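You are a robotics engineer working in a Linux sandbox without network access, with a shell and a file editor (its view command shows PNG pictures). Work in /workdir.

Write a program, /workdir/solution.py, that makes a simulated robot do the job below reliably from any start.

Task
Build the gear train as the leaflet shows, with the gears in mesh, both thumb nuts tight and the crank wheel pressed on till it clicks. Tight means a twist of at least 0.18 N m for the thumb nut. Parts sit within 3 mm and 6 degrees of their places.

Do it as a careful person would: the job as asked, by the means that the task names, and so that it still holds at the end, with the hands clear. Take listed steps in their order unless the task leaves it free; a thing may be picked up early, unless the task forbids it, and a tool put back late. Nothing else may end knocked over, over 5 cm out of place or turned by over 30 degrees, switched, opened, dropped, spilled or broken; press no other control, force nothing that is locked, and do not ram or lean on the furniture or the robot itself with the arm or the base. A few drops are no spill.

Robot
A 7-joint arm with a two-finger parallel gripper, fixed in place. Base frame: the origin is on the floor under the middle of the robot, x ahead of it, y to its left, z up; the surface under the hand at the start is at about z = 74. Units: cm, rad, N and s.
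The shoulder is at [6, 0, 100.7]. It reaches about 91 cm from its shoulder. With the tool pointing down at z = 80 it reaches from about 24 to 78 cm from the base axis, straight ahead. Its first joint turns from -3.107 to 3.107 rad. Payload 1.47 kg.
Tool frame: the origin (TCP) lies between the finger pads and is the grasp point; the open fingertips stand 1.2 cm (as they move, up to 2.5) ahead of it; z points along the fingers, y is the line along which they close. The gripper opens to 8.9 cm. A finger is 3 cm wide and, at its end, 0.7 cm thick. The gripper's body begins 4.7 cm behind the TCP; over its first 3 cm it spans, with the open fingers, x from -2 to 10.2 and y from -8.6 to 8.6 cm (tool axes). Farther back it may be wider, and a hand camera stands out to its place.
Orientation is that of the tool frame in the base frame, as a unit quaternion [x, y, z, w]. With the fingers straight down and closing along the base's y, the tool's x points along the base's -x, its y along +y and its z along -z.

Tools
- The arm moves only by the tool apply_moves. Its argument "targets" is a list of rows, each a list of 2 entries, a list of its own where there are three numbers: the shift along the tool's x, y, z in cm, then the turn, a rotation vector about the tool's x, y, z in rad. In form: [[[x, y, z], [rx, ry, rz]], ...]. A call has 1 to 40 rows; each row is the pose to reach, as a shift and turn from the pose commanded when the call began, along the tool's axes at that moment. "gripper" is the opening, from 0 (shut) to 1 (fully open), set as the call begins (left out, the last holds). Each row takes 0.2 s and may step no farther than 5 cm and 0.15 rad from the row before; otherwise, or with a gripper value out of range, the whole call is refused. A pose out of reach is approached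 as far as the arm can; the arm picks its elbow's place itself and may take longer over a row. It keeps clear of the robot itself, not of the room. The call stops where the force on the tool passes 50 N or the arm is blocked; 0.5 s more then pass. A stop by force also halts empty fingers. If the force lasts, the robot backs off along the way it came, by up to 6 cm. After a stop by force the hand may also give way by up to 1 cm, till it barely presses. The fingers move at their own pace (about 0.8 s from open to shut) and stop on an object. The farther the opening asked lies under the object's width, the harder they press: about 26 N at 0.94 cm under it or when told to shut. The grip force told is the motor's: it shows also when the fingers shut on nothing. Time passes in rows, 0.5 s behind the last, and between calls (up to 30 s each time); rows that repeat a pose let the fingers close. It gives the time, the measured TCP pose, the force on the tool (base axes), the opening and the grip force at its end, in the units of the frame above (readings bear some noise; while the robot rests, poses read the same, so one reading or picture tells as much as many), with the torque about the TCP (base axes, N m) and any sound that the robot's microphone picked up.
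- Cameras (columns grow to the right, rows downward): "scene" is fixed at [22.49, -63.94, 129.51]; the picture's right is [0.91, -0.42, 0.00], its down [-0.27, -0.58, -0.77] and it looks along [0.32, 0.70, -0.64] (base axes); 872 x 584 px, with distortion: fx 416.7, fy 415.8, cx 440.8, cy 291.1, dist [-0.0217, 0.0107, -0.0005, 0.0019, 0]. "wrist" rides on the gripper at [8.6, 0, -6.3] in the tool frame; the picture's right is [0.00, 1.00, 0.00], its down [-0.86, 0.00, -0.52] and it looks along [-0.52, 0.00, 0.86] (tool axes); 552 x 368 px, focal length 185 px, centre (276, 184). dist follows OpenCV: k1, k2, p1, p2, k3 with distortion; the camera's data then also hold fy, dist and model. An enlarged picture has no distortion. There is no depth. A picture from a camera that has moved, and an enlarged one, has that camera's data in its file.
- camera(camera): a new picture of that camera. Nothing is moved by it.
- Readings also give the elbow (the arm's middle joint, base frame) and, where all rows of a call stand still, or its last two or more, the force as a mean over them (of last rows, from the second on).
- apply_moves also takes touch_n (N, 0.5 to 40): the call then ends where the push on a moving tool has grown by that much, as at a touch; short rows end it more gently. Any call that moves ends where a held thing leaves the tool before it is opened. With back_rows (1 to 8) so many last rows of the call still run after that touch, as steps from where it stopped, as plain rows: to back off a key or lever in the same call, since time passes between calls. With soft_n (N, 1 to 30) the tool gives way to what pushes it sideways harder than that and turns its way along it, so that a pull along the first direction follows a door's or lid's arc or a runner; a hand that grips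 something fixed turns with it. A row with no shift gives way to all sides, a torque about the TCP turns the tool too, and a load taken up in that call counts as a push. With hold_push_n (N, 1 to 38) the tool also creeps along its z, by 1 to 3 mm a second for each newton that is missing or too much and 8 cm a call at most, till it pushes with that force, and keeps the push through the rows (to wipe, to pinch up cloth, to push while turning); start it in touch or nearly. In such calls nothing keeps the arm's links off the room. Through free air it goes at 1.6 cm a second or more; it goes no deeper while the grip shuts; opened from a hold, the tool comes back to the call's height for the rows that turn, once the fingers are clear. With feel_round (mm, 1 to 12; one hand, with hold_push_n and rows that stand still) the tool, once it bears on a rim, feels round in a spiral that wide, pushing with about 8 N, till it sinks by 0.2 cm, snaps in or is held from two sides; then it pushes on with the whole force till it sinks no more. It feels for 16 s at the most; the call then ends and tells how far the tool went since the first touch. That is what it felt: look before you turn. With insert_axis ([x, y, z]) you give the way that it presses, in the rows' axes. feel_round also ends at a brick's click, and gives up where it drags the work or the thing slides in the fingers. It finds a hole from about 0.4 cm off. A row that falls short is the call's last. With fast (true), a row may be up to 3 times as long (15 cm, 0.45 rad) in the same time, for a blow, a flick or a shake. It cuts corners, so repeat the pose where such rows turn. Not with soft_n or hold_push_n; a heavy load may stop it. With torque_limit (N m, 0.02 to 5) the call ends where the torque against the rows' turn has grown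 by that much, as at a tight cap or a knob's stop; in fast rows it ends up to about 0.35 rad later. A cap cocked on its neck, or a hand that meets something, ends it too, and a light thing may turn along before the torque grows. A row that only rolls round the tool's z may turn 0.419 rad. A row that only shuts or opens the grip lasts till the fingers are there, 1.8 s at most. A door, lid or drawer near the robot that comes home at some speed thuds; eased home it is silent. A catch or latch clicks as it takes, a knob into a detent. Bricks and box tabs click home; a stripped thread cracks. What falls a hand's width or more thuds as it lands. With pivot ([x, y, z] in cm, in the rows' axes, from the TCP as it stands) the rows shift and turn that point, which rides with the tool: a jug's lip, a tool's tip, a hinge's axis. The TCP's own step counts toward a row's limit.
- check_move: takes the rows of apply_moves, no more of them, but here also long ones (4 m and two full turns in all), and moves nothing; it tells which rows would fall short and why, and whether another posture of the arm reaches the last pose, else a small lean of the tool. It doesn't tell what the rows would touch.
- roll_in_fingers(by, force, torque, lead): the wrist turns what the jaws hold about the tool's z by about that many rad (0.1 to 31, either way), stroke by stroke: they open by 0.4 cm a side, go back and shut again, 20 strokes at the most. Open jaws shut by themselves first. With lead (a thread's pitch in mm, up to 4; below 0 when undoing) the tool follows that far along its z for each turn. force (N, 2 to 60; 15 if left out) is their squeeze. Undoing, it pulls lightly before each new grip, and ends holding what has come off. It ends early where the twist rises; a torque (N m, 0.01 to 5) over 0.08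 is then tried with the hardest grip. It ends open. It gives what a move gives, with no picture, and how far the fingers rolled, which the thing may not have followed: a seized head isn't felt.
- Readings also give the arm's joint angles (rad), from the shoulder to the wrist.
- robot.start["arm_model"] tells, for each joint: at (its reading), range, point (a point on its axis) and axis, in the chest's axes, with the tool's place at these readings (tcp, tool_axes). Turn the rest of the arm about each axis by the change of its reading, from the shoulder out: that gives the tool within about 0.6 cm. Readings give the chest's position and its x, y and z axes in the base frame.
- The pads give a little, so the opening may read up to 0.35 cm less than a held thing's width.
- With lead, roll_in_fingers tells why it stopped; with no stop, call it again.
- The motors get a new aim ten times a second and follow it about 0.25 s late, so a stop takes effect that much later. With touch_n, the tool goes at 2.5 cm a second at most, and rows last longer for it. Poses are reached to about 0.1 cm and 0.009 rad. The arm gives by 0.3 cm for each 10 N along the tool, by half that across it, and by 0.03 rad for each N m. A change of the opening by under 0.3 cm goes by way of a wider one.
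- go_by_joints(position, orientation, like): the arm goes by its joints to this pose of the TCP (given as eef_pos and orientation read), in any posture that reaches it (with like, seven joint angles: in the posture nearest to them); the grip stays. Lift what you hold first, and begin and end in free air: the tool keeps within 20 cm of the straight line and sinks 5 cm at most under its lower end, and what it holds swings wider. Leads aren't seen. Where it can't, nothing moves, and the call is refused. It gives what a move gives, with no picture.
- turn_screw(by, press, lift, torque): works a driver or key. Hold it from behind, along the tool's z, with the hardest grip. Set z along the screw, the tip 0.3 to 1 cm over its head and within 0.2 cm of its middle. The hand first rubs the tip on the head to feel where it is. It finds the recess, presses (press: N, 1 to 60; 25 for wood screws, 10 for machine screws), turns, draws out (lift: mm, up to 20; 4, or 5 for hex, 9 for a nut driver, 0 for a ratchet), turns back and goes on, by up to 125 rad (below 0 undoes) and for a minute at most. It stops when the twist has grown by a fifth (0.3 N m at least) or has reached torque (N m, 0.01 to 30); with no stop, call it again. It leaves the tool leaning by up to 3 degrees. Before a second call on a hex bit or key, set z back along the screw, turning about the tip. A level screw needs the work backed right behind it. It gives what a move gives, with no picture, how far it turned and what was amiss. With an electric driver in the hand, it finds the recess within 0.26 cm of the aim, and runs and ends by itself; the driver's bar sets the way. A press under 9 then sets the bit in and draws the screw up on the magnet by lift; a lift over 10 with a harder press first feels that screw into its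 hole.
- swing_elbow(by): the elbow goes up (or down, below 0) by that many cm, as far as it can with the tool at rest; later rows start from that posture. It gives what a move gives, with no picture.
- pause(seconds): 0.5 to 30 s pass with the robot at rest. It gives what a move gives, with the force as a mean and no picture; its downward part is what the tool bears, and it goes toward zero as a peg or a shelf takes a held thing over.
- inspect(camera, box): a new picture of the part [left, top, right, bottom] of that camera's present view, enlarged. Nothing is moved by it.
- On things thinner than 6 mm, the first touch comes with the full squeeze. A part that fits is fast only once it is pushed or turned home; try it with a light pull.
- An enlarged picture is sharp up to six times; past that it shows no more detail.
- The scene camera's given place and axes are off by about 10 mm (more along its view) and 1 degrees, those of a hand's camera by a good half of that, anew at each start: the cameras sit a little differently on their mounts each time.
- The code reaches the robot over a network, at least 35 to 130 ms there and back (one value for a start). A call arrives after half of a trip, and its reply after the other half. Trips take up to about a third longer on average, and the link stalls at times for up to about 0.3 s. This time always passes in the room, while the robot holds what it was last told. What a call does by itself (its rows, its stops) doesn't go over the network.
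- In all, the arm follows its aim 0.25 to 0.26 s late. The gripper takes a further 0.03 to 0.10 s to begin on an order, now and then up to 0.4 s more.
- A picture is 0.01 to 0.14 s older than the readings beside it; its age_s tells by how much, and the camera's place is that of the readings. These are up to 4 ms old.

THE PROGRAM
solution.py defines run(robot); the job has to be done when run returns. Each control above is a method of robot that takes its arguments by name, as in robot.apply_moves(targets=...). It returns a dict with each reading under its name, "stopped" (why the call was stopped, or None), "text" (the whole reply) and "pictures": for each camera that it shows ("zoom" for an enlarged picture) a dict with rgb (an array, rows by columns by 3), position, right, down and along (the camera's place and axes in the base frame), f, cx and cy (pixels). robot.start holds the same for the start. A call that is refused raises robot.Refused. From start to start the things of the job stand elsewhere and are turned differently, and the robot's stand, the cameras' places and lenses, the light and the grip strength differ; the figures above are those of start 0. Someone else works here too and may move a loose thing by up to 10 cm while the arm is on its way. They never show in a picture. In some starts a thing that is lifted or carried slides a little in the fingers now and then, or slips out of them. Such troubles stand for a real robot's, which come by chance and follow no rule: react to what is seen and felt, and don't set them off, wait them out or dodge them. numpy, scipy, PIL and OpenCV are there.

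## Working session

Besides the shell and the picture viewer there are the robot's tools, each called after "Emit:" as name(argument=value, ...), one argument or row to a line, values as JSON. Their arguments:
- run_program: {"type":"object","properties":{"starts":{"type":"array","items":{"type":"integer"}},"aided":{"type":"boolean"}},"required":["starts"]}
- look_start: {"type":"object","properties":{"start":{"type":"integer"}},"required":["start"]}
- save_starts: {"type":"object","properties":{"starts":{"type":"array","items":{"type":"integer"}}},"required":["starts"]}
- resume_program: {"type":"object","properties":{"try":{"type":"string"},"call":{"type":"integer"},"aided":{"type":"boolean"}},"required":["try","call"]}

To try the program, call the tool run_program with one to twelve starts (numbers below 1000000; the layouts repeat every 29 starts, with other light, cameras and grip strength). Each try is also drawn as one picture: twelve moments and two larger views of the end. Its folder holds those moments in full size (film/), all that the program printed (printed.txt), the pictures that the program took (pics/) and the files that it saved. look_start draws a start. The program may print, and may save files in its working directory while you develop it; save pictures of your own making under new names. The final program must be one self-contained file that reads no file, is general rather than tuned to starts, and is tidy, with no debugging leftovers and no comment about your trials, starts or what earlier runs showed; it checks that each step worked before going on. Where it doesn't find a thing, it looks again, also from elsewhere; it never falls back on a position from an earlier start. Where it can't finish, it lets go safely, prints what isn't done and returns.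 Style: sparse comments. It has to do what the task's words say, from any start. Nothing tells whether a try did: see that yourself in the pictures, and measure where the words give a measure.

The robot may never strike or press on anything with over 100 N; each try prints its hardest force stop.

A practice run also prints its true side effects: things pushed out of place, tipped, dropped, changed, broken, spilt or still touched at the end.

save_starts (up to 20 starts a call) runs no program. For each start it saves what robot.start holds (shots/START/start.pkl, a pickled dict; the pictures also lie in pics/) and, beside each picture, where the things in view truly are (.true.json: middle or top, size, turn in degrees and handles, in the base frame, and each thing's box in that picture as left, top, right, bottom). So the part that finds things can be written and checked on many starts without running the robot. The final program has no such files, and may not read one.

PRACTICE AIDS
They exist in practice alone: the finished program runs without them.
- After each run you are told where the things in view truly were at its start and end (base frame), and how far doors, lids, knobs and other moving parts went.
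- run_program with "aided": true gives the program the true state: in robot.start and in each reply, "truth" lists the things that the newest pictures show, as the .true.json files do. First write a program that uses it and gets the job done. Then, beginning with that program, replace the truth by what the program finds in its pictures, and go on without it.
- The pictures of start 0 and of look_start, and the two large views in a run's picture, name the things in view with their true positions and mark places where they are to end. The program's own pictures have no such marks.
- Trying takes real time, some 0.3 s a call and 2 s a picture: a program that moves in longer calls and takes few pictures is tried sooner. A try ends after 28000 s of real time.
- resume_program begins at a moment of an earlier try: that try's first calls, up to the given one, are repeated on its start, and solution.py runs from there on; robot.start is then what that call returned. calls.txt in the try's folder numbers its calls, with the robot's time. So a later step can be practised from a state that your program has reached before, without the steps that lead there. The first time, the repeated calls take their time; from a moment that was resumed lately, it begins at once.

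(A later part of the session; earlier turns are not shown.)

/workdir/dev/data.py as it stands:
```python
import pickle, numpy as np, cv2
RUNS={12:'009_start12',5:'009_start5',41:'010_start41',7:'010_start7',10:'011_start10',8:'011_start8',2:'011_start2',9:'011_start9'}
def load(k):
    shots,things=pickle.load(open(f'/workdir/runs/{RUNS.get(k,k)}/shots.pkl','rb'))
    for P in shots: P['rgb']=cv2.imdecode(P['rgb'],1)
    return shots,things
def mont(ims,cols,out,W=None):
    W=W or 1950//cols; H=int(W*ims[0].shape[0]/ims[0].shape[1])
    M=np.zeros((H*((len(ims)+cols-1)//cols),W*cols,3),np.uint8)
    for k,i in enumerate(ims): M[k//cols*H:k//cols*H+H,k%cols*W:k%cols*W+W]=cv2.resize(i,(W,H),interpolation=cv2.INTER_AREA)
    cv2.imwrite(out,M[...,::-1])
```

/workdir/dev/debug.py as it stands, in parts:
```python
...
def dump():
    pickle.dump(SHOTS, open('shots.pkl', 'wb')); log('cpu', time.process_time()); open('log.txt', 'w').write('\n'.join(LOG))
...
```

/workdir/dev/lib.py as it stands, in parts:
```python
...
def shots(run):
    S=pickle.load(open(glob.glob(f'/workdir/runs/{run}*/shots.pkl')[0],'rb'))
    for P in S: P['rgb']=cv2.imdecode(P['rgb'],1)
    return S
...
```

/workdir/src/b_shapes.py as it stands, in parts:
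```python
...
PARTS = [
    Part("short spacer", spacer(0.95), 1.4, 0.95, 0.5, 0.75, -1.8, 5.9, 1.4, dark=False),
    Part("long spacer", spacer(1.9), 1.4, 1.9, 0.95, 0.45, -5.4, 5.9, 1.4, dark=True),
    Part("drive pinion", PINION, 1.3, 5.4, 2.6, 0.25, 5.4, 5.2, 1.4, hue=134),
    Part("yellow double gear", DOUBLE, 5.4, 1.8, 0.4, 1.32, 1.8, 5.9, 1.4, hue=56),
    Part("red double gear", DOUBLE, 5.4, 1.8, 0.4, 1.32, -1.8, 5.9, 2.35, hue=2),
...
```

```bash
cd /workdir; cat dev/debug.py dev/faults.py dev/lib.py dev/summ.py; nproc; free -g
```

```text
import pickle, time, sys
np.set_printoptions(suppress=True, precision=3, linewidth=250)
SHOTS = []
STD = ('stopped', 'text', 't', 'eef_pos', 'orientation', 'force', 'torque', 'finger_gap', 'finger_force', 'joint angles', 'elbow', 'chest position', 'chest axes', 'pictures', 'truth', 'mean force')
def _fmt(x):
    if isinstance(x, dict) and 'text' in x:
        extra = [l for l in x['text'].split('\n') if l.split(':')[0] not in STD[1:] and 'joints allow' not in l]
        return f"F {x['force']} gap {x['finger_gap']} t {x['t']} " + ' | '.join(extra)
    if isinstance(x, (float, np.floating)): return f'{x:.3f}'
    if isinstance(x, (list, tuple)): return '(' + ' '.join(_fmt(y) for y in x) + ')'
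    return str(x)
LOG = []
def log(*a):
    LOG.append(' '.join(_fmt(x) for x in a))
    if 'lib' in sys.modules: print(LOG[-1])
TRUTH = {}
def keep(reply, arm, cover):
    P = dict(reply['pictures']['zoom']); P.update(T=arm.at.copy(), gap=arm.gap, mount=arm.mount.copy(), cover=list(cover), truth=reply.get('truth'), tag='')
    P['rgb'] = cv2.imencode('.jpg', P['rgb'], [1, 97])[1]; SHOTS.append(P)
def note(tag, name=None, **kw):
    if not SHOTS: return
    SHOTS[-1].update(tag=tag, name=name, **kw)
    for t in SHOTS[-1]['truth'] or []:
        if name and t['name'] in name: log('    truth', len(SHOTS) - 1, t['name'], t['centre'], 'yaw', t['yaw'], 'tilt', t.get('tilt'), t['foot_top_z'])
def dump():
    pickle.dump(SHOTS, open('shots.pkl', 'wb')); log('cpu', time.process_time()); open('log.txt', 'w').write('\n'.join(LOG))
_run = run
def run(robot):
    try: _run(robot)
    finally:
        dump()
        print('\n'.join(l[:150] for l in LOG if l.startswith(('MODE', 'REFUSED'))))


# practice-only fault injection
MODES = 'AB'
_Job = Job
class Job(_Job):
    def __init__(self, robot):
        super().__init__(robot)
        seed = int(robot.start['pictures']['wrist']['rgb'].astype(np.int64).sum())
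        self.rng = np.random.default_rng(seed); self.mode = MODES[seed % len(MODES)]
        self.todo = {p: self.rng.random() < 0.6 for p in PARTS}
        self.after = {p: self.rng.random() < (0.4 if p.shape is NUT else 0.1) for p in PARTS}
        log('MODE', self.mode)
    def drop(self, part):
        log('DROP', part.name, (self.arm.at @ self.held)[:3, 3])
        self.arm.grip(part.width + 1.0); self.robot.pause(seconds=1); self.arm.grip(0); self.arm.stopped = 'left the tool'
        self.check_grip(part)
    def bring(self, part):
        if self.mode == 'A' and self.todo[part]:
            self.todo[part] = False
            r, a = (0 if self.rng.random() < 0.2 else self.rng.uniform(0.5, 5)), self.rng.uniform(0, 6.28)
            self.glide(part, shifted(self.over(part, self.seat_of(part), PIN_TOPS + 0.6), (r * np.cos(a), r * np.sin(a), 0)))
            self.drop(part)
        super().bring(part)
    def check_seat(self, part):
        if self.mode == 'A' and self.after[part]:
            self.after[part] = False
            raise Setback('injected after mounting')
        super().check_seat(part)
    def build(self):
        if self.mode == 'A': return super().build()
        self.get_bearings()
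        for i in self.rng.permutation(10)[:7]:
            part = PARTS[i]
            for attempt in range(4):
                try:
                    log('=====', part.name, attempt)
                    if part not in self.bench.loose: self.locate(part)
                    self.take_upright(part)
                    if self.todo[part] is not None:
                        self.todo[part] = None
                        tool = self.bench.plan_set_down(part, self.held, self.arm.at)
                        tilt = self.rng.choice([1.35, 1.35, 1.0, -0.7]) if part.shape is not BRIDGE else 0.3
                        tool = hand(tool[:3, 3], heading_of(tool), tilt) @ pose(turn=(0.6 * (part.shape is BRIDGE), 0, 0))
                        self.glide(part, at_height(tool, TABLE + self.rng.uniform(7, 11)))
                        self.drop(part)
                    self.set_down(part); self.examine(part, self.last)
                    log('RECOVERED', part.name)
                    break
                except (Setback, self.robot.Refused) as e:
                    log('SETBACK', part.name, e); self.free_hand(part)
                    if 'not found' in str(e): break
import glob,sys,time
sys.path.insert(0,'/workdir/dev')
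from data import *
for f in sorted(glob.glob('/workdir/src/[a-z]_*.py'))+['/workdir/dev/debug.py']: exec(compile(open(f).read(),f,'exec'))
np.set_printoptions(suppress=True,precision=3,linewidth=200)
M0=np.eye(4); M0[:3,:3]=np.array([[0,1,0],[-.8559,0,-.5172],[-.5172,0,.8559]]).T; M0[:3,3]=[8.6,0,-6.3]
def mkviews(S,src='eef'):
    mount=M0.copy(); out=[]
    for P in S:
        v=View(P,P['T'],P['gap'],mount); v.tag=P['tag']; v.P=P; out.append(v)
    return out
def draw(v,shape,T,im=None,col=(0,255,0),k=2):
    im=cv2.resize(v.rgb,None,fx=k,fy=k,interpolation=cv2.INTER_CUBIC) if im is None else im
    e,_=v.edges(shape,T)
    for p,d in e:
        a,b=(v.pixel(place(T,np.array([p-d*.3,p+d*.3])))+.5)*k-.5
        cv2.line(im,tuple((a*16).astype(int)),tuple((b*16).astype(int)),col,1,cv2.LINE_AA,4)
    return im
def calibrated(k):
    S,things=load(k)
    b=[t for t in things if t['name']=='gear train base'][0]
    V=mkviews(S,'eef'); B=flat((*b['centre'][:2],74),np.pi/2)
    cv=[v for v in V if v.tag=='cal']+[v for v in V if v.tag[:6]=='survey' and v.edges(BASE,B)[1]>.35]
    s2,B=calibrate(cv,B)
    return V,B,things
def shots(run):
    S=pickle.load(open(glob.glob(f'/workdir/runs/{run}*/shots.pkl')[0],'rb'))
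    for P in S: P['rgb']=cv2.imdecode(P['rgb'],1)
    return S
def asview(P): return View(P,P['T'],P['gap'],P['mount'],P['cover'])
import sys,re,glob
for r in sys.argv[1:]:
    L=open(glob.glob(f'/workdir/runs/{r}/log.txt')[0]).read().split('\n'); print('########',r); out=[]
    for i,l in enumerate(L):
        n=lambda s:re.sub(r'(\d+\.\d)\d+',r'\1',re.sub(r' +',' ',s))
        if l.startswith('examined'):
            m=re.match(r'examined (.*?) ([\d.-]+) (\[.*?\]) axis (\[.*\])',l)
            tr=[re.sub(r'.*truth (\d+) .*?\((.*?)\).*tilt (\S+).*',r'#\1 \2 t\3',x) for x in L[i+1:i+3] if 'truth' in x]
            ax=[float(x) for x in m[4][1:-1].split()]
            import math
            out.append(f"  ex {m[2][:4]} {n(m[3])} t{math.degrees(math.acos(max(-1,min(1,ax[2])))):.0f} | "+n('; '.join(tr)))
        elif l.startswith('DROP'): out.append(n(l))
        elif l.startswith('SETBACK'):
            if not out or not out[-1].startswith('DROP'): out.append('  '+l[8:70])
        elif l.startswith(('RECOVERED','BAD','REFUSED','MODE')): out.append(l[:60])
        elif l.startswith('set down'): out.append('  sd '+re.search(r'tilt (\S+)',l)[1])
    print('\n'.join(out))
2
               total        used        free      shared  buff/cache   available
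Mem:               3           0           3           0           0           3
Swap:              0           0           0
```

View /workdir/start0/pics/000_scene.png

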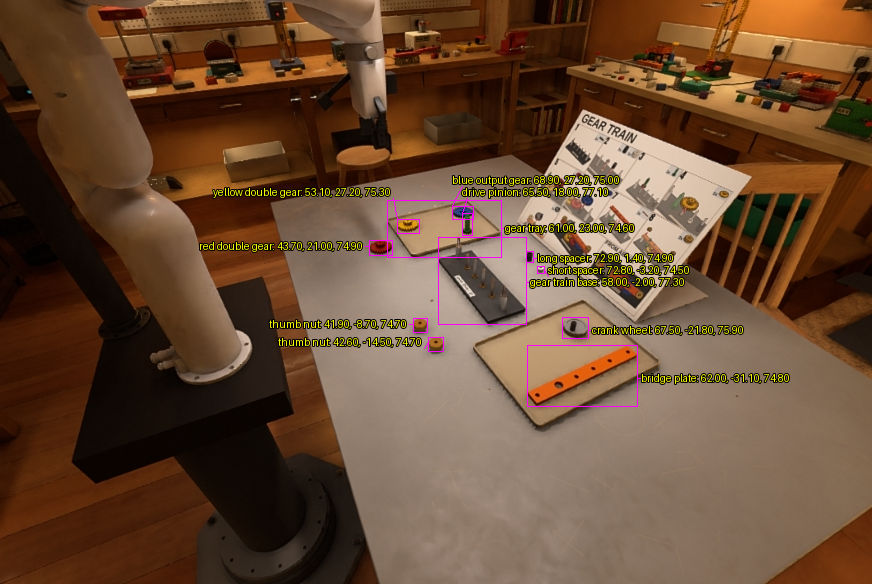

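```bash
cd /workdir; python dev/summ.py 017_start0 017_start3 017_start5 017_start14 | cut -c1-150; sed -n 1,12p dev/data.py; cat dev/mont.py
```

```text
######## 017_start0
MODE A
DROP short spacer [54.0 -3.7 81.3 ]
  ex 0.35 [56.2 -1.8 78.9] t73 | #46 54.0 -3.8 75.7 t0
  short spacer it was not found
  ex 0.38 [55.2 -1.9 79.2] t106 | #79 54.0 -3.8 75.7 t0
  short spacer it was not found
######## 017_start3
MODE A
  short spacer it was not where it had been seen
  ex 0.87 [42.1 21.9 74.9] t180 | #46 42.1 21.9 74.5 t0
DROP short spacer [ 56.1 -15.3 81.2 ]
  ex 0.87 [ 56.1 -15.3 75.1 ] t0 | #69 56.1 -15.3 75.7 t0
DROP long spacer [ 58.6 -17.4 81.3 ]
  ex 0.74 [ 68.5 -18.8 74.6] t90 | #98 69.5 -18.9 74.7 t90
  sd 1.300
  ex 0.79 [ 44.6 -21.2 74.6] t90 | #103 43.8 -21.6 74.7 t90
  sd 1.300
  ex 0.88 [ 45.0 -20.9 75.8] t180 | #108 45.0 -21.0 74.9 t0
DROP drive pinion [58.3 -7.6 81.3 ]
  ex 0.44 [ 61.1 -10.7 76.5] t100 | #137 60.7 -13.3 76.1 t98
  drive pinion the fingers met something
  ex 0.48 [ 61.1 -10.7 76.3 ] t98 | #160 60.8 -13.4 76.1 t98
  drive pinion the fingers met something
  ex 0.47 [ 61.2 -10.7 76.4] t99 | #183 60.7 -13.4 76.1 t98
  drive pinion the fingers met something
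  ex 0.39 [ 61.1 -10.7 76.4] t101 | #206 60.7 -13.4 76.1 t98
  ex 0.25 [ 61.1 -10.6 76.6] t110 | #209 60.7 -13.4 76.1 t98
  ex 0.10 [47.8 58.6 79.1] t123 | #212 60.7 -13.4 76.1 t98
  ex 0.11 [33.6 50.1 75.7] t87 | #215 60.7 -13.4 76.1 t98
  ex 0.11 [81.5 53.7 77.7] t104 | #218 60.7 -13.4 76.1 t98
  ex 0.36 [ 61.1 -10.7 76.5] t101 | #233 60.7 -13.4 76.1 t98
  drive pinion it was not found
  ex 0.45 [ 61.1 -10.7 76.4] t99 | #254 60.7 -13.4 76.1 t98
  sd 1.400
  ex 0.64 [40.3 -0.4 73.9] t0 | #259 40.3 -0.4 76.7 t0
DROP red double gear [ 57.9 -13.7 81.4 ]
  ex 0.41 [82.1 55.4 75.9] t142 | #294 58.0 -13.8 77.2 t0
  red double gear it lies out of reach
  ex 0.58 [ 58.0 -13.8 76.3] t0 | #315 58.0 -13.8 77.2 t0
  red double gear injected after mounting
  ex 0.35 [82.0 54.6 75.3] t38 | #338 58.0 -13.8 77.2 t0
  ex 0.58 [ 58.0 -13.8 76.3] t0 | #341 58.0 -13.8 77.2 t0
DROP bridge plate [ 56.9 -15.9 81.8 ]
  ex 0.76 [ 50.0 -15.4 73.9] t0 | #374 50.1 -15.5 74.4 t0
DROP first thumb nut [62.3 -2.0 81.8 ]
  ex 0.42 [ 55.4 -12.2 76.0] t75 | #403 73.3 -21.7 74.7 t0; #403 63.7 -2.0 75.3 t90
BAD GRIP 0.000
  first thumb nut the fingers did not get hold of it
  ex 0.48 [ 55.5 -14.5 75.1 ] t114 | #426 73.3 -21.7 74.7 t0; #426 63.7 -2.0 75.3 t90
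  first thumb nut it was not where it had been seen
  ex 0.46 [ 55.4 -12.2 76.0] t74 | #448 73.3 -21.7 74.7 t0; #448 63.7 -2.0 75.3 t90
BAD GRIP 0.000
  first thumb nut the fingers did not get hold of it
  ex 0.49 [ 55.6 -14.5 75.1] t114 | #471 73.3 -21.7 74.7 t0; #471 63.7 -2.0 75.3 t90
  first thumb nut it was not where it had been seen
  ex 0.49 [ 55.5 -14.5 75.2] t114 | #493 73.3 -21.7 74.7 t0; #493 63.7 -2.0 75.3 t90
  first thumb nut it was not where it had been seen
  ex 0.45 [ 55.6 -14.5 75.2] t115 | #515 73.3 -21.7 74.7 t0; #515 63.7 -2.0 75.3 t90
  first thumb nut it was not where it had been seen
  ex 0.50 [ 55.6 -14.5 75.2] t114 | #537 73.3 -21.7 74.7 t0; #537 63.7 -2.0 75.3 t90
  first thumb nut it was not where it had been seen
######## 017_start5
MODE A
DROP short spacer [59.3 1.1 81.6 ]
  ex 0.84 [59.3 1.2 75.2 ] t0 | #46 59.4 1.2 75.7 t0
DROP long spacer [57.5 2.0 81.5 ]
  ex 0.79 [ 47.2 -20.7 74.6] t89 | #75 46.3 -20.7 74.7 t90
  sd 1.300
  ex 0.77 [ 41.5 -23.6 74.7] t91 | #80 40.9 -24.3 74.7 t90
  sd 1.300
  ex 0.77 [ 43.0 -20.9 75.9] t180 | #85 43.1 -20.9 75.0 t180
DROP yellow double gear [60.3 9.8 82.2 ]
  ex 0.61 [60.8 9.9 75.2] t4 | #120 60.9 9.9 76.2 t3
DROP red double gear [58.8 9.8 81.9]
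  ex 0.68 [64.1 6.2 75.8] t176 | #149 64.1 6.3 75.0 t176
  sd 1.400
  ex 0.68 [48.6 5.3 75.7] t180 | #154 48.7 5.4 74.9 t180
  sd 1.350
  ex 0.67 [43.3 14.9 73.9] t0 | #159 43.3 14.9 74.9 t0
DROP blue output gear [60.3 -0.5 81.2 ]
  ex 0.61 [60.0 -0.9 77.0 ] t46 | #188 60.5 -0.8 77.5 t46
  sd 0.000
  ex 0.65 [45.4 8.6 73.9] t0 | #193 45.4 8.7 74.6 t0
DROP bridge plate [57.2 7.8 81.8 ]
  ex 0.72 [51.4 8.0 73.9] t0 | #222 51.4 8.1 74.4 t180
  bridge plate injected after mounting
  ex 0.51 [ 40.6 -51.9 74.4] t75 | #247 57.9 8.0 79.0 t180
  bridge plate it was not where it had been seen
  ex 0.57 [ 38.6 -53.4 75.2] t105 | #269 57.9 8.0 79.0 t180
  bridge plate it was not where it had been seen
  ex 0.45 [ 40.9 -53.3 75.2] t107 | #291 57.9 8.0 79.0 t180
  bridge plate it was not where it had been seen
  ex 0.60 [ 38.5 -53.4 75.3] t105 | #313 57.9 8.0 79.0 t180
  bridge plate it was not where it had been seen
  ex 0.46 [ 54.0 -53.9 74.9] t80 | #335 57.9 8.0 79.0 t180
  bridge plate it was not where it had been seen
  ex 0.59 [ 42.0 -53.4 75.2] t105 | #357 57.9 8.0 79.0 t180
  bridge plate it was not where it had been seen
######## 017_start14
MODE A
DROP short spacer [60.1 -1.8 81.2 ]
  ex 0.83 [60.1 -1.7 75.1] t0 | #46 60.1 -1.8 75.7 t0
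DROP long spacer [57.8 -4.6 81.5 ]
  ex 0.91 [45.4 -8.3 73.9] t0 | #75 45.4 -8.3 74.9 t0
DROP yellow double gear [57.0 0.7 81.9 ]
  ex 0.68 [50.8 2.6 75.7] t180 | #110 50.8 2.6 74.9 t180
  sd 1.350
  ex 0.69 [40.4 -3.6 73.9] t0 | #115 40.4 -3.6 74.9 t0
DROP blue output gear [59.4 -7.7 82.0 ]
  ex 0.68 [65.5 -9.3 75.1] t180 | #150 65.5 -9.3 74.6 t180
  sd 1.300
  ex 0.68 [43.1 -4.3 74. ] t0 | #155 43.2 -4.3 74.6 t0
DROP bridge plate [59.0 1.6 81.7 ]
  ex 0.73 [64.5 1.9 73.9] t3 | #184 64.6 2.0 74.4 t180
  sd 0.000
  ex 0.73 [69.6 0.4 73.9] t3 | #189 69.7 0.4 74.4 t180
  sd 0.000
  ex 0.72 [69.7 0.7 73.9] t4 | #194 69.8 0.8 74.4 t180
  sd 0.000
  ex 0.74 [69.8 0.5 73.9] t3 | #199 69.8 0.6 74.4 t180
  sd 0.000
  ex 0.72 [69.5 0.5 73.9] t3 | 
  bridge plate it could not be stood up
  ex 0.72 [69.5 0.4 73.8] t4 | 
  sd 0.000
  ex 0.73 [69.6 0.4 73.8] t4 | #230 69.7 0.5 74.4 t180
  sd 0.000
  ex 0.74 [69.6 0.6 73.9] t3 | #235 69.7 0.6 74.4 t180
  sd 0.000
  ex 0.74 [69.7 0.3 73.9] t3 | #240 69.8 0.4 74.4 t180
  sd 0.000
  ex 0.72 [69.6 0.4 73.9] t3 | #245 69.7 0.4 74.4 t180
  bridge plate it could not be stood up
  ex 0.73 [69.6 0.4 73.9 ] t3 | #266 69.7 0.4 74.4 t180
  sd 0.000
  ex 0.73 [69.7 0.6 73.9] t0 | #271 69.8 0.7 74.4 t180
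  first thumb nut injected after mounting
  ex 0.49 [55.5 -4.4 75.2] t112 | #302 74.2 -11.5 74.7 t0; #302 57.9 7.6 80.1 t0
  first thumb nut it was not where it had been seen
  ex 0.62 [56.1 -3.7 76.1] t154 | #324 74.2 -11.5 74.7 t0; #324 57.9 7.6 80.1 t0
  first thumb nut it was not where it had been seen
  ex 0.49 [55.5 -4.5 75.1] t112 | #346 74.2 -11.5 74.7 t0; #346 57.9 7.6 80.1 t0
  first thumb nut it was not where it had been seen
  ex 0.53 [56.1 -4.1 76.0] t44 | #368 74.2 -11.5 74.7 t0; #368 57.9 7.6 80.1 t0
  first thumb nut it was not where it had been seen
  ex 0.43 [57.1 -4.1 73.9] t26 | #390 74.2 -11.5 74.7 t0; #390 57.9 7.6 80.1 t0
  first thumb nut it was not where it had been seen
  ex 0.36 [57.0 -3.9 76.8] t119 | #412 74.2 -11.5 74.7 t0; #412 57.9 7.6 80.1 t0
  ex 0.43 [57. 0.0 75.3] t135 | #415 74.2 -11.5 74.7 t0; #415 57.9 7.6 80.1 t0
  first thumb nut it was not where it had been seen
  ex 0.52 [56.9 -3.6 74.5] t26 | #437 74.2 -11.5 74.7 t0; #437 57.9 7.6 80.1 t0
  first thumb nut it was not where it had been seen
import pickle, numpy as np, cv2
RUNS={12:'009_start12',5:'009_start5',41:'010_start41',7:'010_start7',10:'011_start10',8:'011_start8',2:'011_start2',9:'011_start9'}
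def load(k):
    shots,things=pickle.load(open(f'/workdir/runs/{RUNS.get(k,k)}/shots.pkl','rb'))
    for P in shots: P['rgb']=cv2.imdecode(P['rgb'],1)
    return shots,things
def mont(ims,cols,out,W=None):
    W=W or 1950//cols; H=int(W*ims[0].shape[0]/ims[0].shape[1])
    M=np.zeros((H*((len(ims)+cols-1)//cols),W*cols,3),np.uint8)
    for k,i in enumerate(ims): M[k//cols*H:k//cols*H+H,k%cols*W:k%cols*W+W]=cv2.resize(i,(W,H),interpolation=cv2.INTER_AREA)
    cv2.imwrite(out,M[...,::-1])
import sys
from PIL import Image, ImageDraw
out=sys.argv[1]; cols=int(sys.argv[2]); fs=sys.argv[3:]
ims=[Image.open(f).convert('RGB') for f in fs]
W=min(max(i.size[0] for i in ims),1950//cols); H=int(W*2/3)
M=Image.new('RGB',(W*cols,H*((len(ims)+cols-1)//cols)))
for k,i in enumerate(ims):
    i=i.resize((W,H),Image.LANCZOS); ImageDraw.Draw(i).text((3,3),'/'.join(fs[k].split('/')[-3:]),fill=(255,255,0))
    M.paste(i,((k%cols)*W,(k//cols)*H))
M.save(out)
```

```bash
cd /workdir; cat > dev/y1.py <<'E'
from lib import *
ims=[]
for run,i in (('017_start0',46),('017_start3',137),('017_start13',158),('017_start3',403)):
    S=shots(run)
    for P in S[i-2:i+1]: ims.append(P['rgb'])
mont(ims,3,'/tmp/a.png',552)
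E
cd dev; python y1.py
```

```text
(no output)
```

View /tmp/a.png

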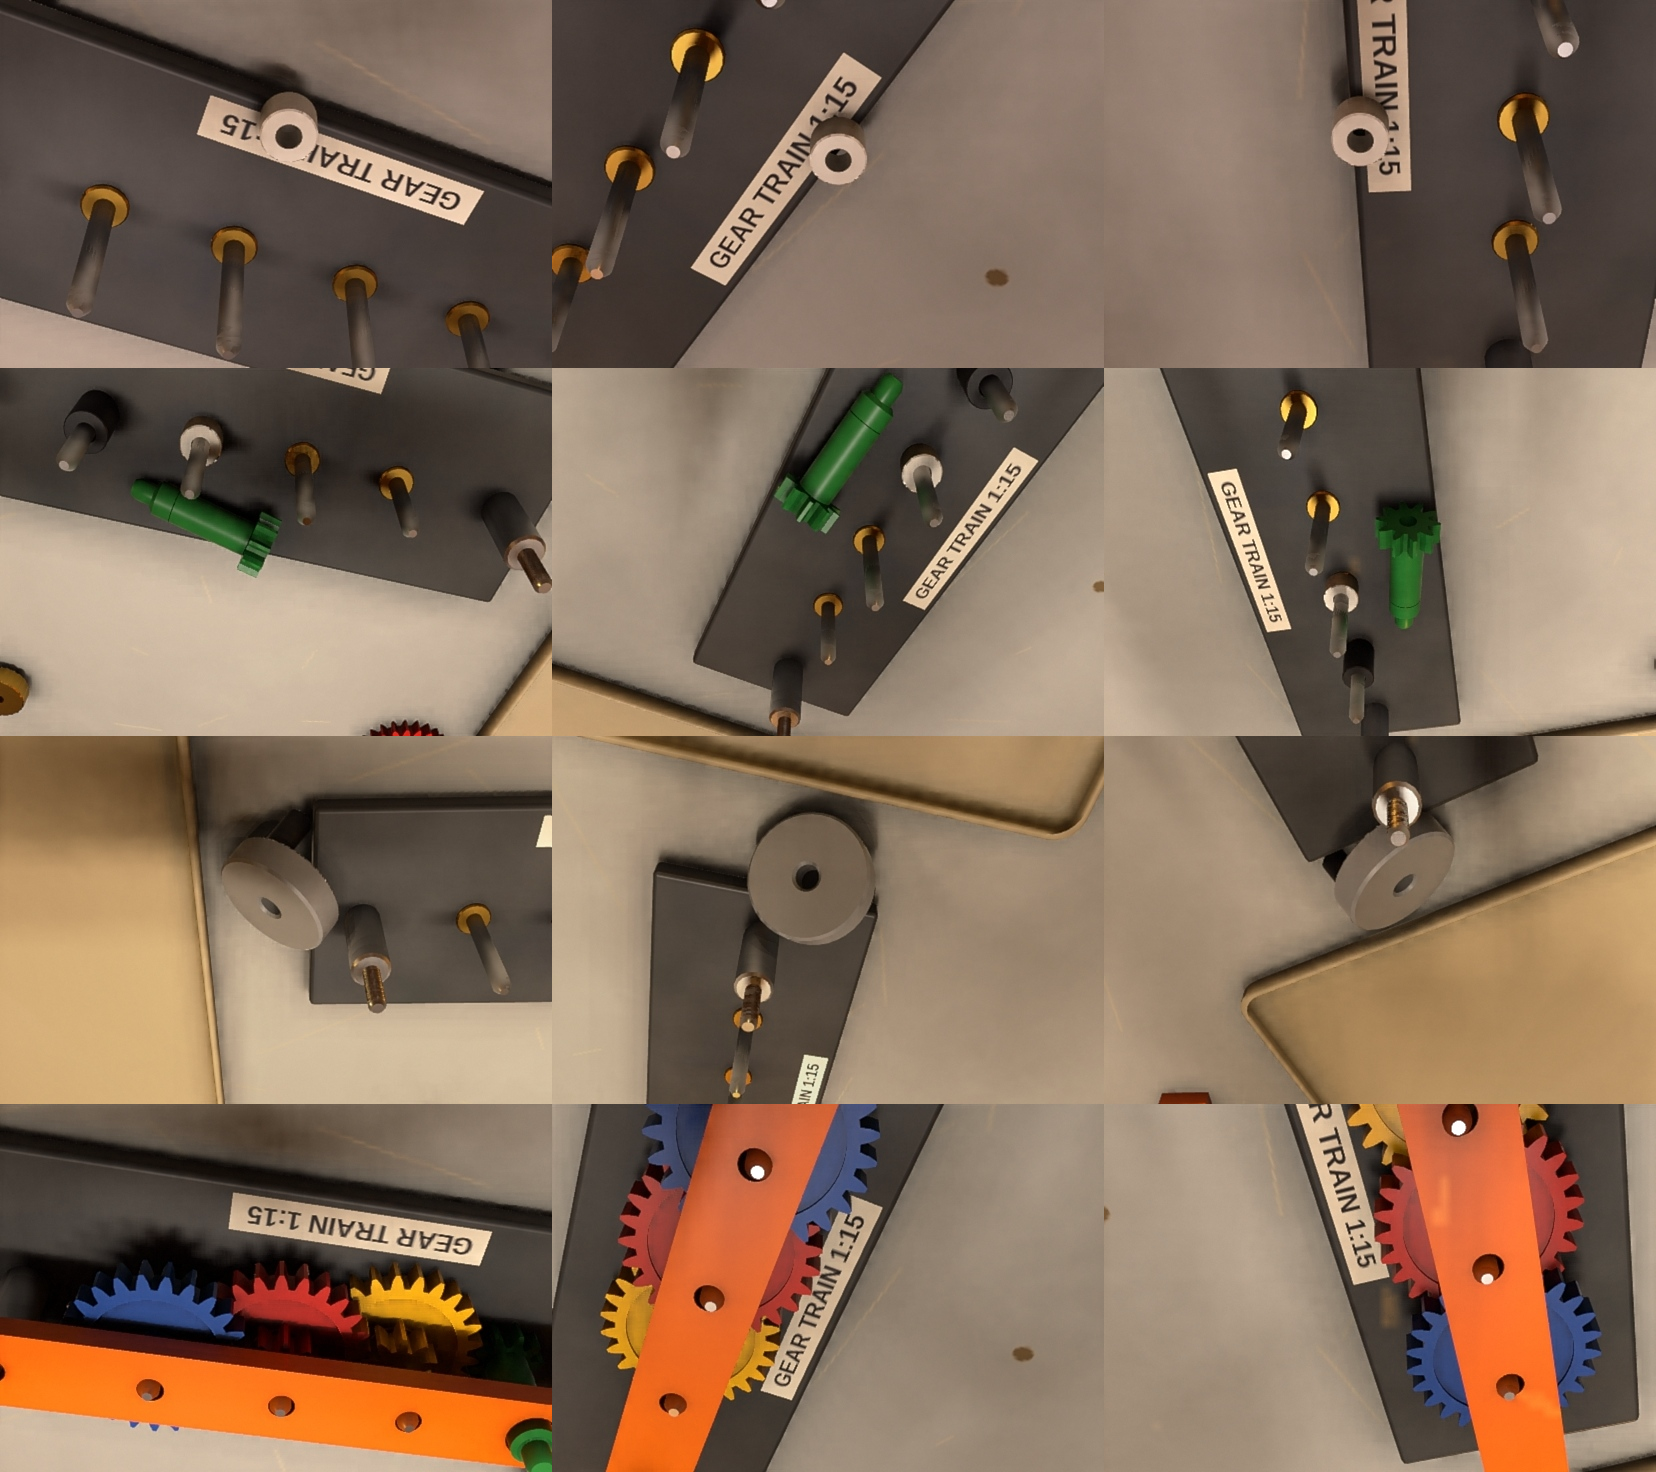

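```bash
cd /workdir; ls runs/01[2-6]*/ | head -60; grep -l "" runs/01[2-6]*/log.txt; grep -H "SETBACK\|SLID" runs/01[23]*/log.txt | cut -c1-140; for d in runs/015*; do echo $d; cat $d/printed.txt | head -5; grep -c . $d/calls.txt; done
```

```text
runs/012_start0/:
calls.txt
film.png
printed.txt
shots.pkl
solution.py

runs/013_start1/:
calls.txt
film.png
printed.txt
shots.pkl
solution.py

runs/013_start2/:
calls.txt
film.png
printed.txt
shots.pkl
solution.py

runs/013_start3/:
calls.txt
film.png
printed.txt
shots.pkl
solution.py

runs/013_start4/:
calls.txt
film.png
printed.txt
shots.pkl
solution.py

runs/013_start5/:
calls.txt
film.png
printed.txt
shots.pkl
solution.py

runs/013_start6/:
calls.txt
film.png
printed.txt
shots.pkl
solution.py

runs/014_start1/:
calls.txt
film.png
log.txt
printed.txt
shots.pkl
solution.py

runs/014_start4/:
calls.txt
film.png
runs/014_start1/log.txt
runs/014_start4/log.txt
runs/015_start10
The gear train is built.
332
runs/015_start11
The gear train is built.
275
runs/015_start12
The gear train is built.
286
runs/015_start7
Stopped (second thumb nut: it was not where it had been seen). Not mounted: second thumb nut, crank wheel.
523
runs/015_start8
The gear train is built.
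284
runs/015_start9
The gear train is built.
302grep: runs/01[23]*/log.txt: No such file or directory
```

```bash
cd /workdir; python dev/summ.py 017_start7 017_start2 017_start6 017_start13 | cut -c1-110
```

```text
######## 017_start7
MODE A
DROP short spacer [58.3 -3.1 81.3]
  ex 0.89 [59.5 -1.4 76.1] t180 | #46 59.6 -1.5 75.7 t0
DROP drive pinion [58.5 8.2 81.4 ]
  ex 0.46 [58.9 8.4 76.5] t115 | #81 59.6 10.8 75.4 t115
  sd 1.350
  ex 0.54 [ 40.5 -15.0 73.9] t0 | #86 40.5 -15.0 76.7 t0
DROP yellow double gear [60.7 -2.9 81.7 ]
  ex 0.68 [61.4 -3.7 75.1] t0 | #115 61.5 -3.8 76.1 t0
DROP red double gear [53.7 -1.3 81.8 ]
  ex 0.63 [52.2 -1.4 74.7] t17 | #144 52.0 -1.4 75.6 t17
  sd -0.150
  ex 0.72 [ 40.8 -14.6 73.9] t0 | #149 40.8 -14.6 74.9 t0
DROP bridge plate [59.7 -6.3 81.9]
  ex 0.77 [62.2 -5.9 75.1 ] t0 | #184 62.2 -5.9 75.6 t0
  bridge plate the fingers met something
  ex 0.77 [62.2 -5.8 75.1] t0 | #207 62.2 -5.9 75.6 t0
  bridge plate the fingers met something
  ex 0.77 [62.2 -5.8 75.1 ] t0 | #230 62.2 -5.9 75.6 t0
  bridge plate the fingers met something
  ex 0.76 [62.2 -5.8 75.1] t0 | #253 62.2 -5.9 75.6 t0
  bridge plate the fingers met something
  ex 0.75 [62.2 -5.9 75.1] t0 | #276 62.2 -5.9 75.6 t0
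  bridge plate the fingers met something
  ex 0.77 [62.2 -5.9 75.1] t3 | #299 62.2 -5.9 75.6 t0
  bridge plate the fingers met something
  ex 0.76 [62.2 -5.8 75.1] t3 | #322 62.2 -5.9 75.6 t0
  sd -0.300
  ex 0.77 [70.7 0.3 73.9 ] t3 | #327 70.8 0.3 74.4 t0
  first thumb nut injected after mounting
  ex 0.55 [56.9 -3.6 74.5 ] t26 | #358 38.3 -5.4 74.7 t0; #358 58.0 7.6 80.1 t0
  first thumb nut it was not where it had been seen
  ex 0.54 [57.0 -3.6 74.3] t25 | #380 38.3 -5.4 74.7 t0; #380 58.0 7.6 80.1 t0
  first thumb nut it was not where it had been seen
  ex 0.60 [56.1 -3.6 76.1] t154 | #402 38.3 -5.4 74.7 t0; #402 58.0 7.6 80.1 t0
  first thumb nut it was not where it had been seen
  ex 0.58 [56.2 -3.7 76.0 ] t156 | #424 38.3 -5.4 74.7 t0; #424 58.0 7.6 80.1 t0
  first thumb nut it was not where it had been seen
  ex 0.58 [56.1 -3.5 76.2] t152 | #446 38.3 -5.4 74.7 t0; #446 58.0 7.6 80.1 t0
  first thumb nut it was not where it had been seen
  ex 0.59 [56.2 -3.8 75.8] t155 | #468 38.3 -5.4 74.7 t0; #468 58.0 7.6 80.1 t0
  first thumb nut it was not where it had been seen
  ex 0.55 [56.1 -3.6 76.1] t156 | #490 38.3 -5.4 74.7 t0; #490 58.0 7.6 80.1 t0
  first thumb nut it was not where it had been seen
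######## 017_start2
MODE B
  sd 0.000
DROP short spacer [44.6 -2.3 83.0]
  ex 0.79 [ 41.6 -14.9 73.8] t11 | #46 41.7 -15.1 74.5 t180
  sd -0.050
  ex 0.78 [ 41.9 -14.7 73.8] t11 | 
  sd -0.050
  ex 0.77 [ 41.6 -14.7 74.8] t167 | #56 41.6 -14.8 74.5 t180
  sd -0.050
  ex 0.80 [ 41.6 -15.0 73.8] t11 | #61 41.7 -14.8 74.5 t180
  sd 0.050
  ex 0.82 [ 41.7 -14.9 73.9] t9 | #66 41.8 -14.8 74.5 t180
  short spacer it could not be stood up
  ex 0.75 [ 41.7 -14.7 74.7] t165 | #87 41.8 -14.8 74.5 t180
  sd 0.100
  ex 0.82 [ 41.9 -14.7 73.8] t10 | #92 41.8 -14.6 74.5 t180
  short spacer it was not where it had been seen
  ex 0.87 [ 47.4 -20.9 73.9] t0 | #115 47.5 -21.0 74.5 t180
  sd 0.000
  ex 0.82 [ 44.1 -14.8 73.8] t9 | 
RECOVERED short spacer
  sd 0.000
DROP red double gear [41.8 18.6 82.6]
  ex 0.63 [42.2 14.8 73.9] t0 | 
  sd 0.000
  ex 0.70 [39.0 15.1 73.9] t0 | 
RECOVERED red double gear
  sd 0.000
DROP first thumb nut [69.3 1.9 79.9]
  ex 0.81 [68.6 6.6 75.2] t180 | 
  sd 1.300
  ex 0.31 [38.9 -7.2 74.0] t23 | 
  first thumb nut it could not be stood up
  ex 0.66 [39.6 -6.2 75.2] t91 | 
  sd 1.300
  ex 0.90 [36.8 -9.6 73.9] t0 | 
  sd 0.000
  ex 0.89 [36.6 -9.8 73.9] t0 | 
RECOVERED first thumb nut
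  sd 0.000
DROP second thumb nut [69.3 -4.5 83.1]
  ex 0.78 [68.9 -7.8 75.2] t176 | 
  sd 1.300
  ex 0.31 [46.2 -1.8 75.6] t153 | 
  second thumb nut it could not be stood up
  ex 0.64 [45.5 -2.8 75.1] t90 | 
  sd 1.300
  ex 0.87 [46.6 -2.5 73.9] t0 | 
  sd 0.000
  ex 0.85 [44.2 -4.8 73.9] t0 | 
RECOVERED second thumb nut
  sd 0.000
DROP yellow double gear [51.6 17.1 82.9]
  ex 0.52 [52.1 17.0 77.0] t90 | 
  sd 1.250
  ex 0.71 [58.8 18.1 74.3] t0 | 
  sd 0.000
  ex 0.70 [59.2 17.8 74.3] t0 | 
RECOVERED yellow double gear
  sd 0.000
DROP long spacer [35.5 0.3 83.2]
  ex 0.78 [36.1 -0.8 74.7] t91 | 
  sd 1.350
  ex 0.76 [ 33.7 -18.2 74.6] t90 | 
  sd 1.350
  ex 0.74 [ 35.7 -17.9 74.6] t91 | 
  sd 1.350
  ex 0.70 [ 35.2 -18.2 74.6] t92 | 
  sd 1.300
  ex 0.89 [ 36.2 -17.7 73.9] t0 | 
  long spacer it could not be stood up
  ex 0.90 [ 36.2 -17.6 75.8] t180 | 
  sd 0.000
  ex 0.91 [ 36.6 -17.2 73.9] t0 | 
RECOVERED long spacer
  sd 0.000
DROP drive pinion [37.3 -1.7 80.5]
  ex 0.57 [37.4 0.4 75.2] t98 | 
  sd 1.400
  ex 0.62 [36.6 2.4 73.9] t0 | 
  sd 0.000
  ex 0.63 [36.8 2.8 73.9] t0 | 
RECOVERED drive pinion
######## 017_start6
MODE B
  sd 0.000
DROP red double gear [45.4 1.6 83.4]
  ex 0.72 [46.0 11.2 74.0] t0 | #46 46.0 11.3 74.9 t0
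  sd 0.000
  ex 0.69 [43.0 2.1 73.9] t0 | #51 43.0 2.2 74.9 t0
RECOVERED red double gear
  sd 0.000
DROP bridge plate [ 40.6 -21.9 80.3]
  ex 0.83 [ 41.9 -24.1 73.9] t0 | #74 42.0 -24.2 74.4 t0
  sd 0.000
  ex 0.83 [ 40.4 -22.8 74. ] t0 | #79 40.5 -22.8 74.4 t0
RECOVERED bridge plate
  crank wheel it was not where it had been seen
  ex 0.85 [ 61.7 -28.4 75.6] t180 | #101 61.8 -28.5 75.9 t0
  crank wheel the fingers met something
  ex 0.82 [ 61.8 -28.4 75.6] t180 | #124 61.8 -28.5 75.9 t0
  crank wheel the fingers met something
  ex 0.85 [ 61.8 -28.5 74.4] t0 | #147 61.8 -28.5 75.9 t0
  sd 0.150
DROP crank wheel [ 60.1 -27.0 80.6]
  sd 0.000
DROP drive pinion [64.2 12.9 83.6]
  ex 0.32 [63.4 13.9 75.9] t100 | #172 62.6 16.6 75.3 t98
  ex 0.61 [63.3 14.0 75.7 ] t98 | #175 62.6 16.6 75.3 t98
  sd 1.400
  ex 0.71 [63.1 14.2 74.4] t0 | #180 63.2 14.2 77.1 t0
  sd 0.000
  ex 0.70 [63.0 17.1 74.4] t0 | #185 63.0 17.1 77.1 t0
RECOVERED drive pinion
  sd 0.000
DROP first thumb nut [ 38.6 -10.3 84.2]
  ex 0.79 [37.3 -5.9 75.3] t180 | #208 37.3 -5.9 74.7 t180; #208 71.9 -4.6 74.7 t0
  sd 1.300
  ex 0.65 [38.3 -9.2 75.2] t90 | #213 38.4 -10.0 75.3 t90; #213 71.9 -4.6 74.7 t0
  sd 1.300
  ex 0.87 [ 37.9 -10.1 74.0] t0 | #218 38.0 -10.1 74.7 t0; #218 71.9 -4.6 74.7 t0
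  sd 0.000
  ex 0.88 [38.1 -7.7 74.0] t0 | #223 38.1 -7.7 74.7 t0; #223 71.9 -4.6 74.7 t0
RECOVERED first thumb nut
  sd 0.000
DROP long spacer [37.6 7.7 79.8]
  ex 0.91 [39.7 14.7 75.9] t180 | #246 39.8 14.8 74.9 t0
  sd 0.000
  ex 0.91 [38.0 9.7 74.0] t0 | #251 38.0 9.7 74.9 t0
RECOVERED long spacer
  sd 0.000
DROP second thumb nut [38.6 -5.2 83.2]
  ex 0.77 [38.0 -7.8 75.3 ] t177 | #274 38.0 -7.8 74.7 t180; #274 71.9 -4.6 74.7 t0
  sd 1.300
  ex 0.66 [37.5 -8.7 75.3] t90 | #279 38.0 -8.2 75.3 t90; #279 71.9 -4.6 74.7 t0
  sd 1.300
  ex 0.86 [37.9 -8.0 74.0] t0 | #284 37.9 -8.0 74.7 t0; #284 71.9 -4.6 74.7 t0
  sd 0.000
  ex 0.88 [37.9 -7.8 74.0] t0 | #289 38.0 -7.8 74.7 t0; #289 71.9 -4.6 74.7 t0
RECOVERED second thumb nut
######## 017_start13
MODE B
  sd -0.050
DROP second thumb nut [44.4 -6.7 84.3]
  ex 0.88 [75.9 -2.2 74.0] t0 | #46 75.9 -2.2 74.7 t0; #46 44.1 -4.4 74.7 t0
  sd 0.000
  ex 0.86 [70.0 -7.1 74.0] t0 | #51 70.1 -7.1 74.7 t0; #51 44.1 -4.4 74.7 t0
RECOVERED second thumb nut
  sd -0.050
DROP bridge plate [ 37.8 -43.4 80.2]
  ex 0.77 [ 40.4 -47.9 73.9] t0 | #74 40.5 -48.0 74.4 t180
  sd 0.000
  ex 0.76 [ 37.5 -42.0 73.9] t0 | #79 37.5 -42.1 74.4 t180
RECOVERED bridge plate
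  sd 0.000
DROP yellow double gear [41.3 14.6 82.7]
  ex 0.70 [45.9 11.1 73.9] t0 | #102 45.9 11.1 74.9 t0
  sd 0.000
  ex 0.71 [40.2 15.3 73.9] t0 | #107 40.2 15.4 74.9 t0
RECOVERED yellow double gear
  sd 0.000
DROP red double gear [57.2 11.3 81.2]
  ex 0.70 [56.6 8.5 74.3] t0 | #130 56.7 8.5 75.3 t0
  sd -0.050
  ex 0.69 [57.6 13.0 74.3] t0 | #135 57.7 13.0 75.3 t0
RECOVERED red double gear
  sd 0.000
DROP crank wheel [ 58.1 -30.8 82.5 ]
  ex 0.39 [ 56.8 -25.1 76.7] t147 | #158 56.3 -24.2 75.2 t137
  ex 0.22 [ 60.8 -29.4 77.3] t73 | #161 56.3 -24.2 75.2 t137
  ex 0.34 [ 53.1 -20.9 77.9] t99 | #164 56.3 -24.2 75.2 t137
  ex 0.26 [82.6 54.5 76.4] t142 | #167 56.3 -24.2 75.2 t137
  crank wheel it was not found
  sd 0.000
DROP first thumb nut [44.8 -6.9 80.0]
  ex 0.88 [70.0 -7.1 73.9] t0 | #202 70.1 -7.1 74.7 t0; #202 44.6 -8.0 74.7 t0
  sd 0.000
  ex 0.86 [70.0 -7.0 74.0] t0 | #207 70.0 -7.0 74.7 t0; #207 44.6 -8.0 74.7 t0
RECOVERED first thumb nut
  sd 0.000
DROP short spacer [ 46.1 -17.0 83.4]
  ex 0.78 [ 45.8 -18.1 73.9] t12 | #230 45.7 -18.3 74.5 t180
  sd 0.000
  ex 0.79 [ 45.0 -19.6 74.8] t170 | #235 45.0 -19.6 74.5 t180
  sd -0.050
  ex 0.81 [ 45.1 -19.5 74.8] t169 | #240 45.1 -19.6 74.5 t180
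  sd 0.050
  ex 0.81 [ 45.2 -19.2 73.9] t9 | #245 45.2 -19.4 74.5 t180
  sd 0.000
  ex 0.89 [ 45.1 -19.5 73.9] t0 | #250 45.2 -19.6 74.5 t180
  short spacer it could not be stood up
  ex 0.81 [ 45.1 -19.7 73.9] t11 | #271 45.2 -19.6 74.5 t180
  sd 0.050
  ex 0.82 [ 44.9 -19.6 73.8] t11 | #276 45.0 -19.5 74.5 t180
  sd 0.050
  ex 0.82 [ 45.1 -19.2 73.9] t9 | #281 45.1 -19.4 74.5 t180
  sd 0.000
  ex 0.89 [ 45.2 -19.6 73.9] t0 | #286 45.3 -19.6 74.5 t180
  sd 0.000
  ex 0.82 [ 45.0 -19.2 73.9] t10 | 
RECOVERED short spacer
```

```bash
cd /workdir; grep -H "SETBACK\|SLID\|left the" runs/01[23]*/printed.txt | cut -c1-160; grep -H "left the\|SLID" runs/01[47]*/log.txt | cut -c1-60,150-400 | head -20; head -5 runs/015_start10/calls.txt | cut -c1-200
```

```text
runs/013_start1/printed.txt:  move [ 58.138 -13.962  84.63 ] {} err [0.092 0.242 0.13 ] [-0.003  0.002  0.011] F [-0.4, 0.1, -0.2] gap 0.0 t 201.3 stopped in ro
runs/013_start1/printed.txt:SETBACK it slipped from the fingers
runs/013_start1/printed.txt:SETBACK it was not where it had been seen
runs/013_start1/printed.txt:SETBACK it was not where it had been seen
runs/013_start1/printed.txt:SETBACK it lies out of reach
runs/013_start2/printed.txt:SETBACK it slipped from the fingers
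runs/013_start2/printed.txt:SETBACK it was not where it had been seen
runs/013_start2/printed.txt:SLID
runs/013_start2/printed.txt:SLID
runs/013_start4/printed.txt:  move [ 61.14 -21.82  84.94] {} err [ 0.21 -0.11 -3.65] [-0.004 -0.008 -0.   ] F [1.4, -0.2, 2.3] gap 0.02 t 311.5 stopped in row 1
runs/013_start4/printed.txt:SETBACK it slipped from the fingers
runs/013_start4/printed.txt:  move [40.44 10.46 85.2 ] {} err [ 0.    0.02 -4.19] [-0.001  0.002 -0.   ] F [-0.2, -0.8, 0.4] gap 0.02 t 397.8 stopped in row 1: 
runs/013_start4/printed.txt:SETBACK it slipped from the fingers
runs/013_start6/printed.txt:SLID
runs/013_start6/printed.txt:SLID
runs/013_start6/printed.txt:SETBACK the fingers met something
runs/013_start6/printed.txt:SETBACK it was not where it had been seen
runs/014_start4/log.txt:  move [57.97   6.073 84.241] 20 {} topped in row 18: the held thing left the tool; the commanded pose is now the measured one
runs/014_start4/log.txt:  move [ 61.19  -21.86   79.592] 4 { row 4: the held thing left the tool; the commanded pose is now the measured one
runs/014_start4/log.txt:SLID
runs/017_start14/log.txt:SLID
runs/017_start5/log.txt:SLID
runs/017_start7/log.txt:SLID
1 1.2 s go_by_joints
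2 2.2 s apply_moves
3 2.2 s inspect
4 2.5 s inspect
5 2.6 s inspect
```

```bash
cd /workdir/dev; cat > y2.py <<'E'
from lib import *
D=[]
byname={p.name:p for p in PARTS}
for run in ['014_start1','014_start4']+['017_start%d'%k for k in (0,2,3,5,6,7,13,14)]:
    S=pickle.load(open(glob.glob(f'/workdir/runs/{run}/shots.pkl')[0],'rb'))
    white=np.median(np.concatenate([cv2.imdecode(P['rgb'],1)[::8,::8].reshape(-1,3) for P in S[:18]]),0)+10
    base=[P['pose'] for P in S if P['tag']=='cal'][0]
    for i,P in enumerate(S):
        if P['tag']=='examine' and 'at' in P:
            tr=[t for Q in S[i-2:i+1] for t in Q['truth'] or [] if t['name'] in P['name']]
            tr=min(tr,key=lambda t:np.linalg.norm(np.array(t['centre'][:2])-P['at']),default=None)
            D.append(dict(run=run,i=i,name=P['name'],shots=S[i-2:i+1],at=P['at'],rise=P['rise'],pose=P['pose'],score=P['score'],truth=tr,white=white,base=base))
pickle.dump(D,open('/workdir/dev/exam.pkl','wb')); print(len(D)); print(D[0]['truth'])
E
python y2.py; ls -la exam.pkl
```

```text
177
{'name': 'red double gear', 'centre': [53.9, 33.6, 75.3], 'size': [5.4, 5.4, 1.8], 'yaw': -90.0, 'tilt': 0, 'foot_top_z': [74.4, 76.2]}
-rw-r--r-- 1 agent agent 27435547 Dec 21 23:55 exam.pkl
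```

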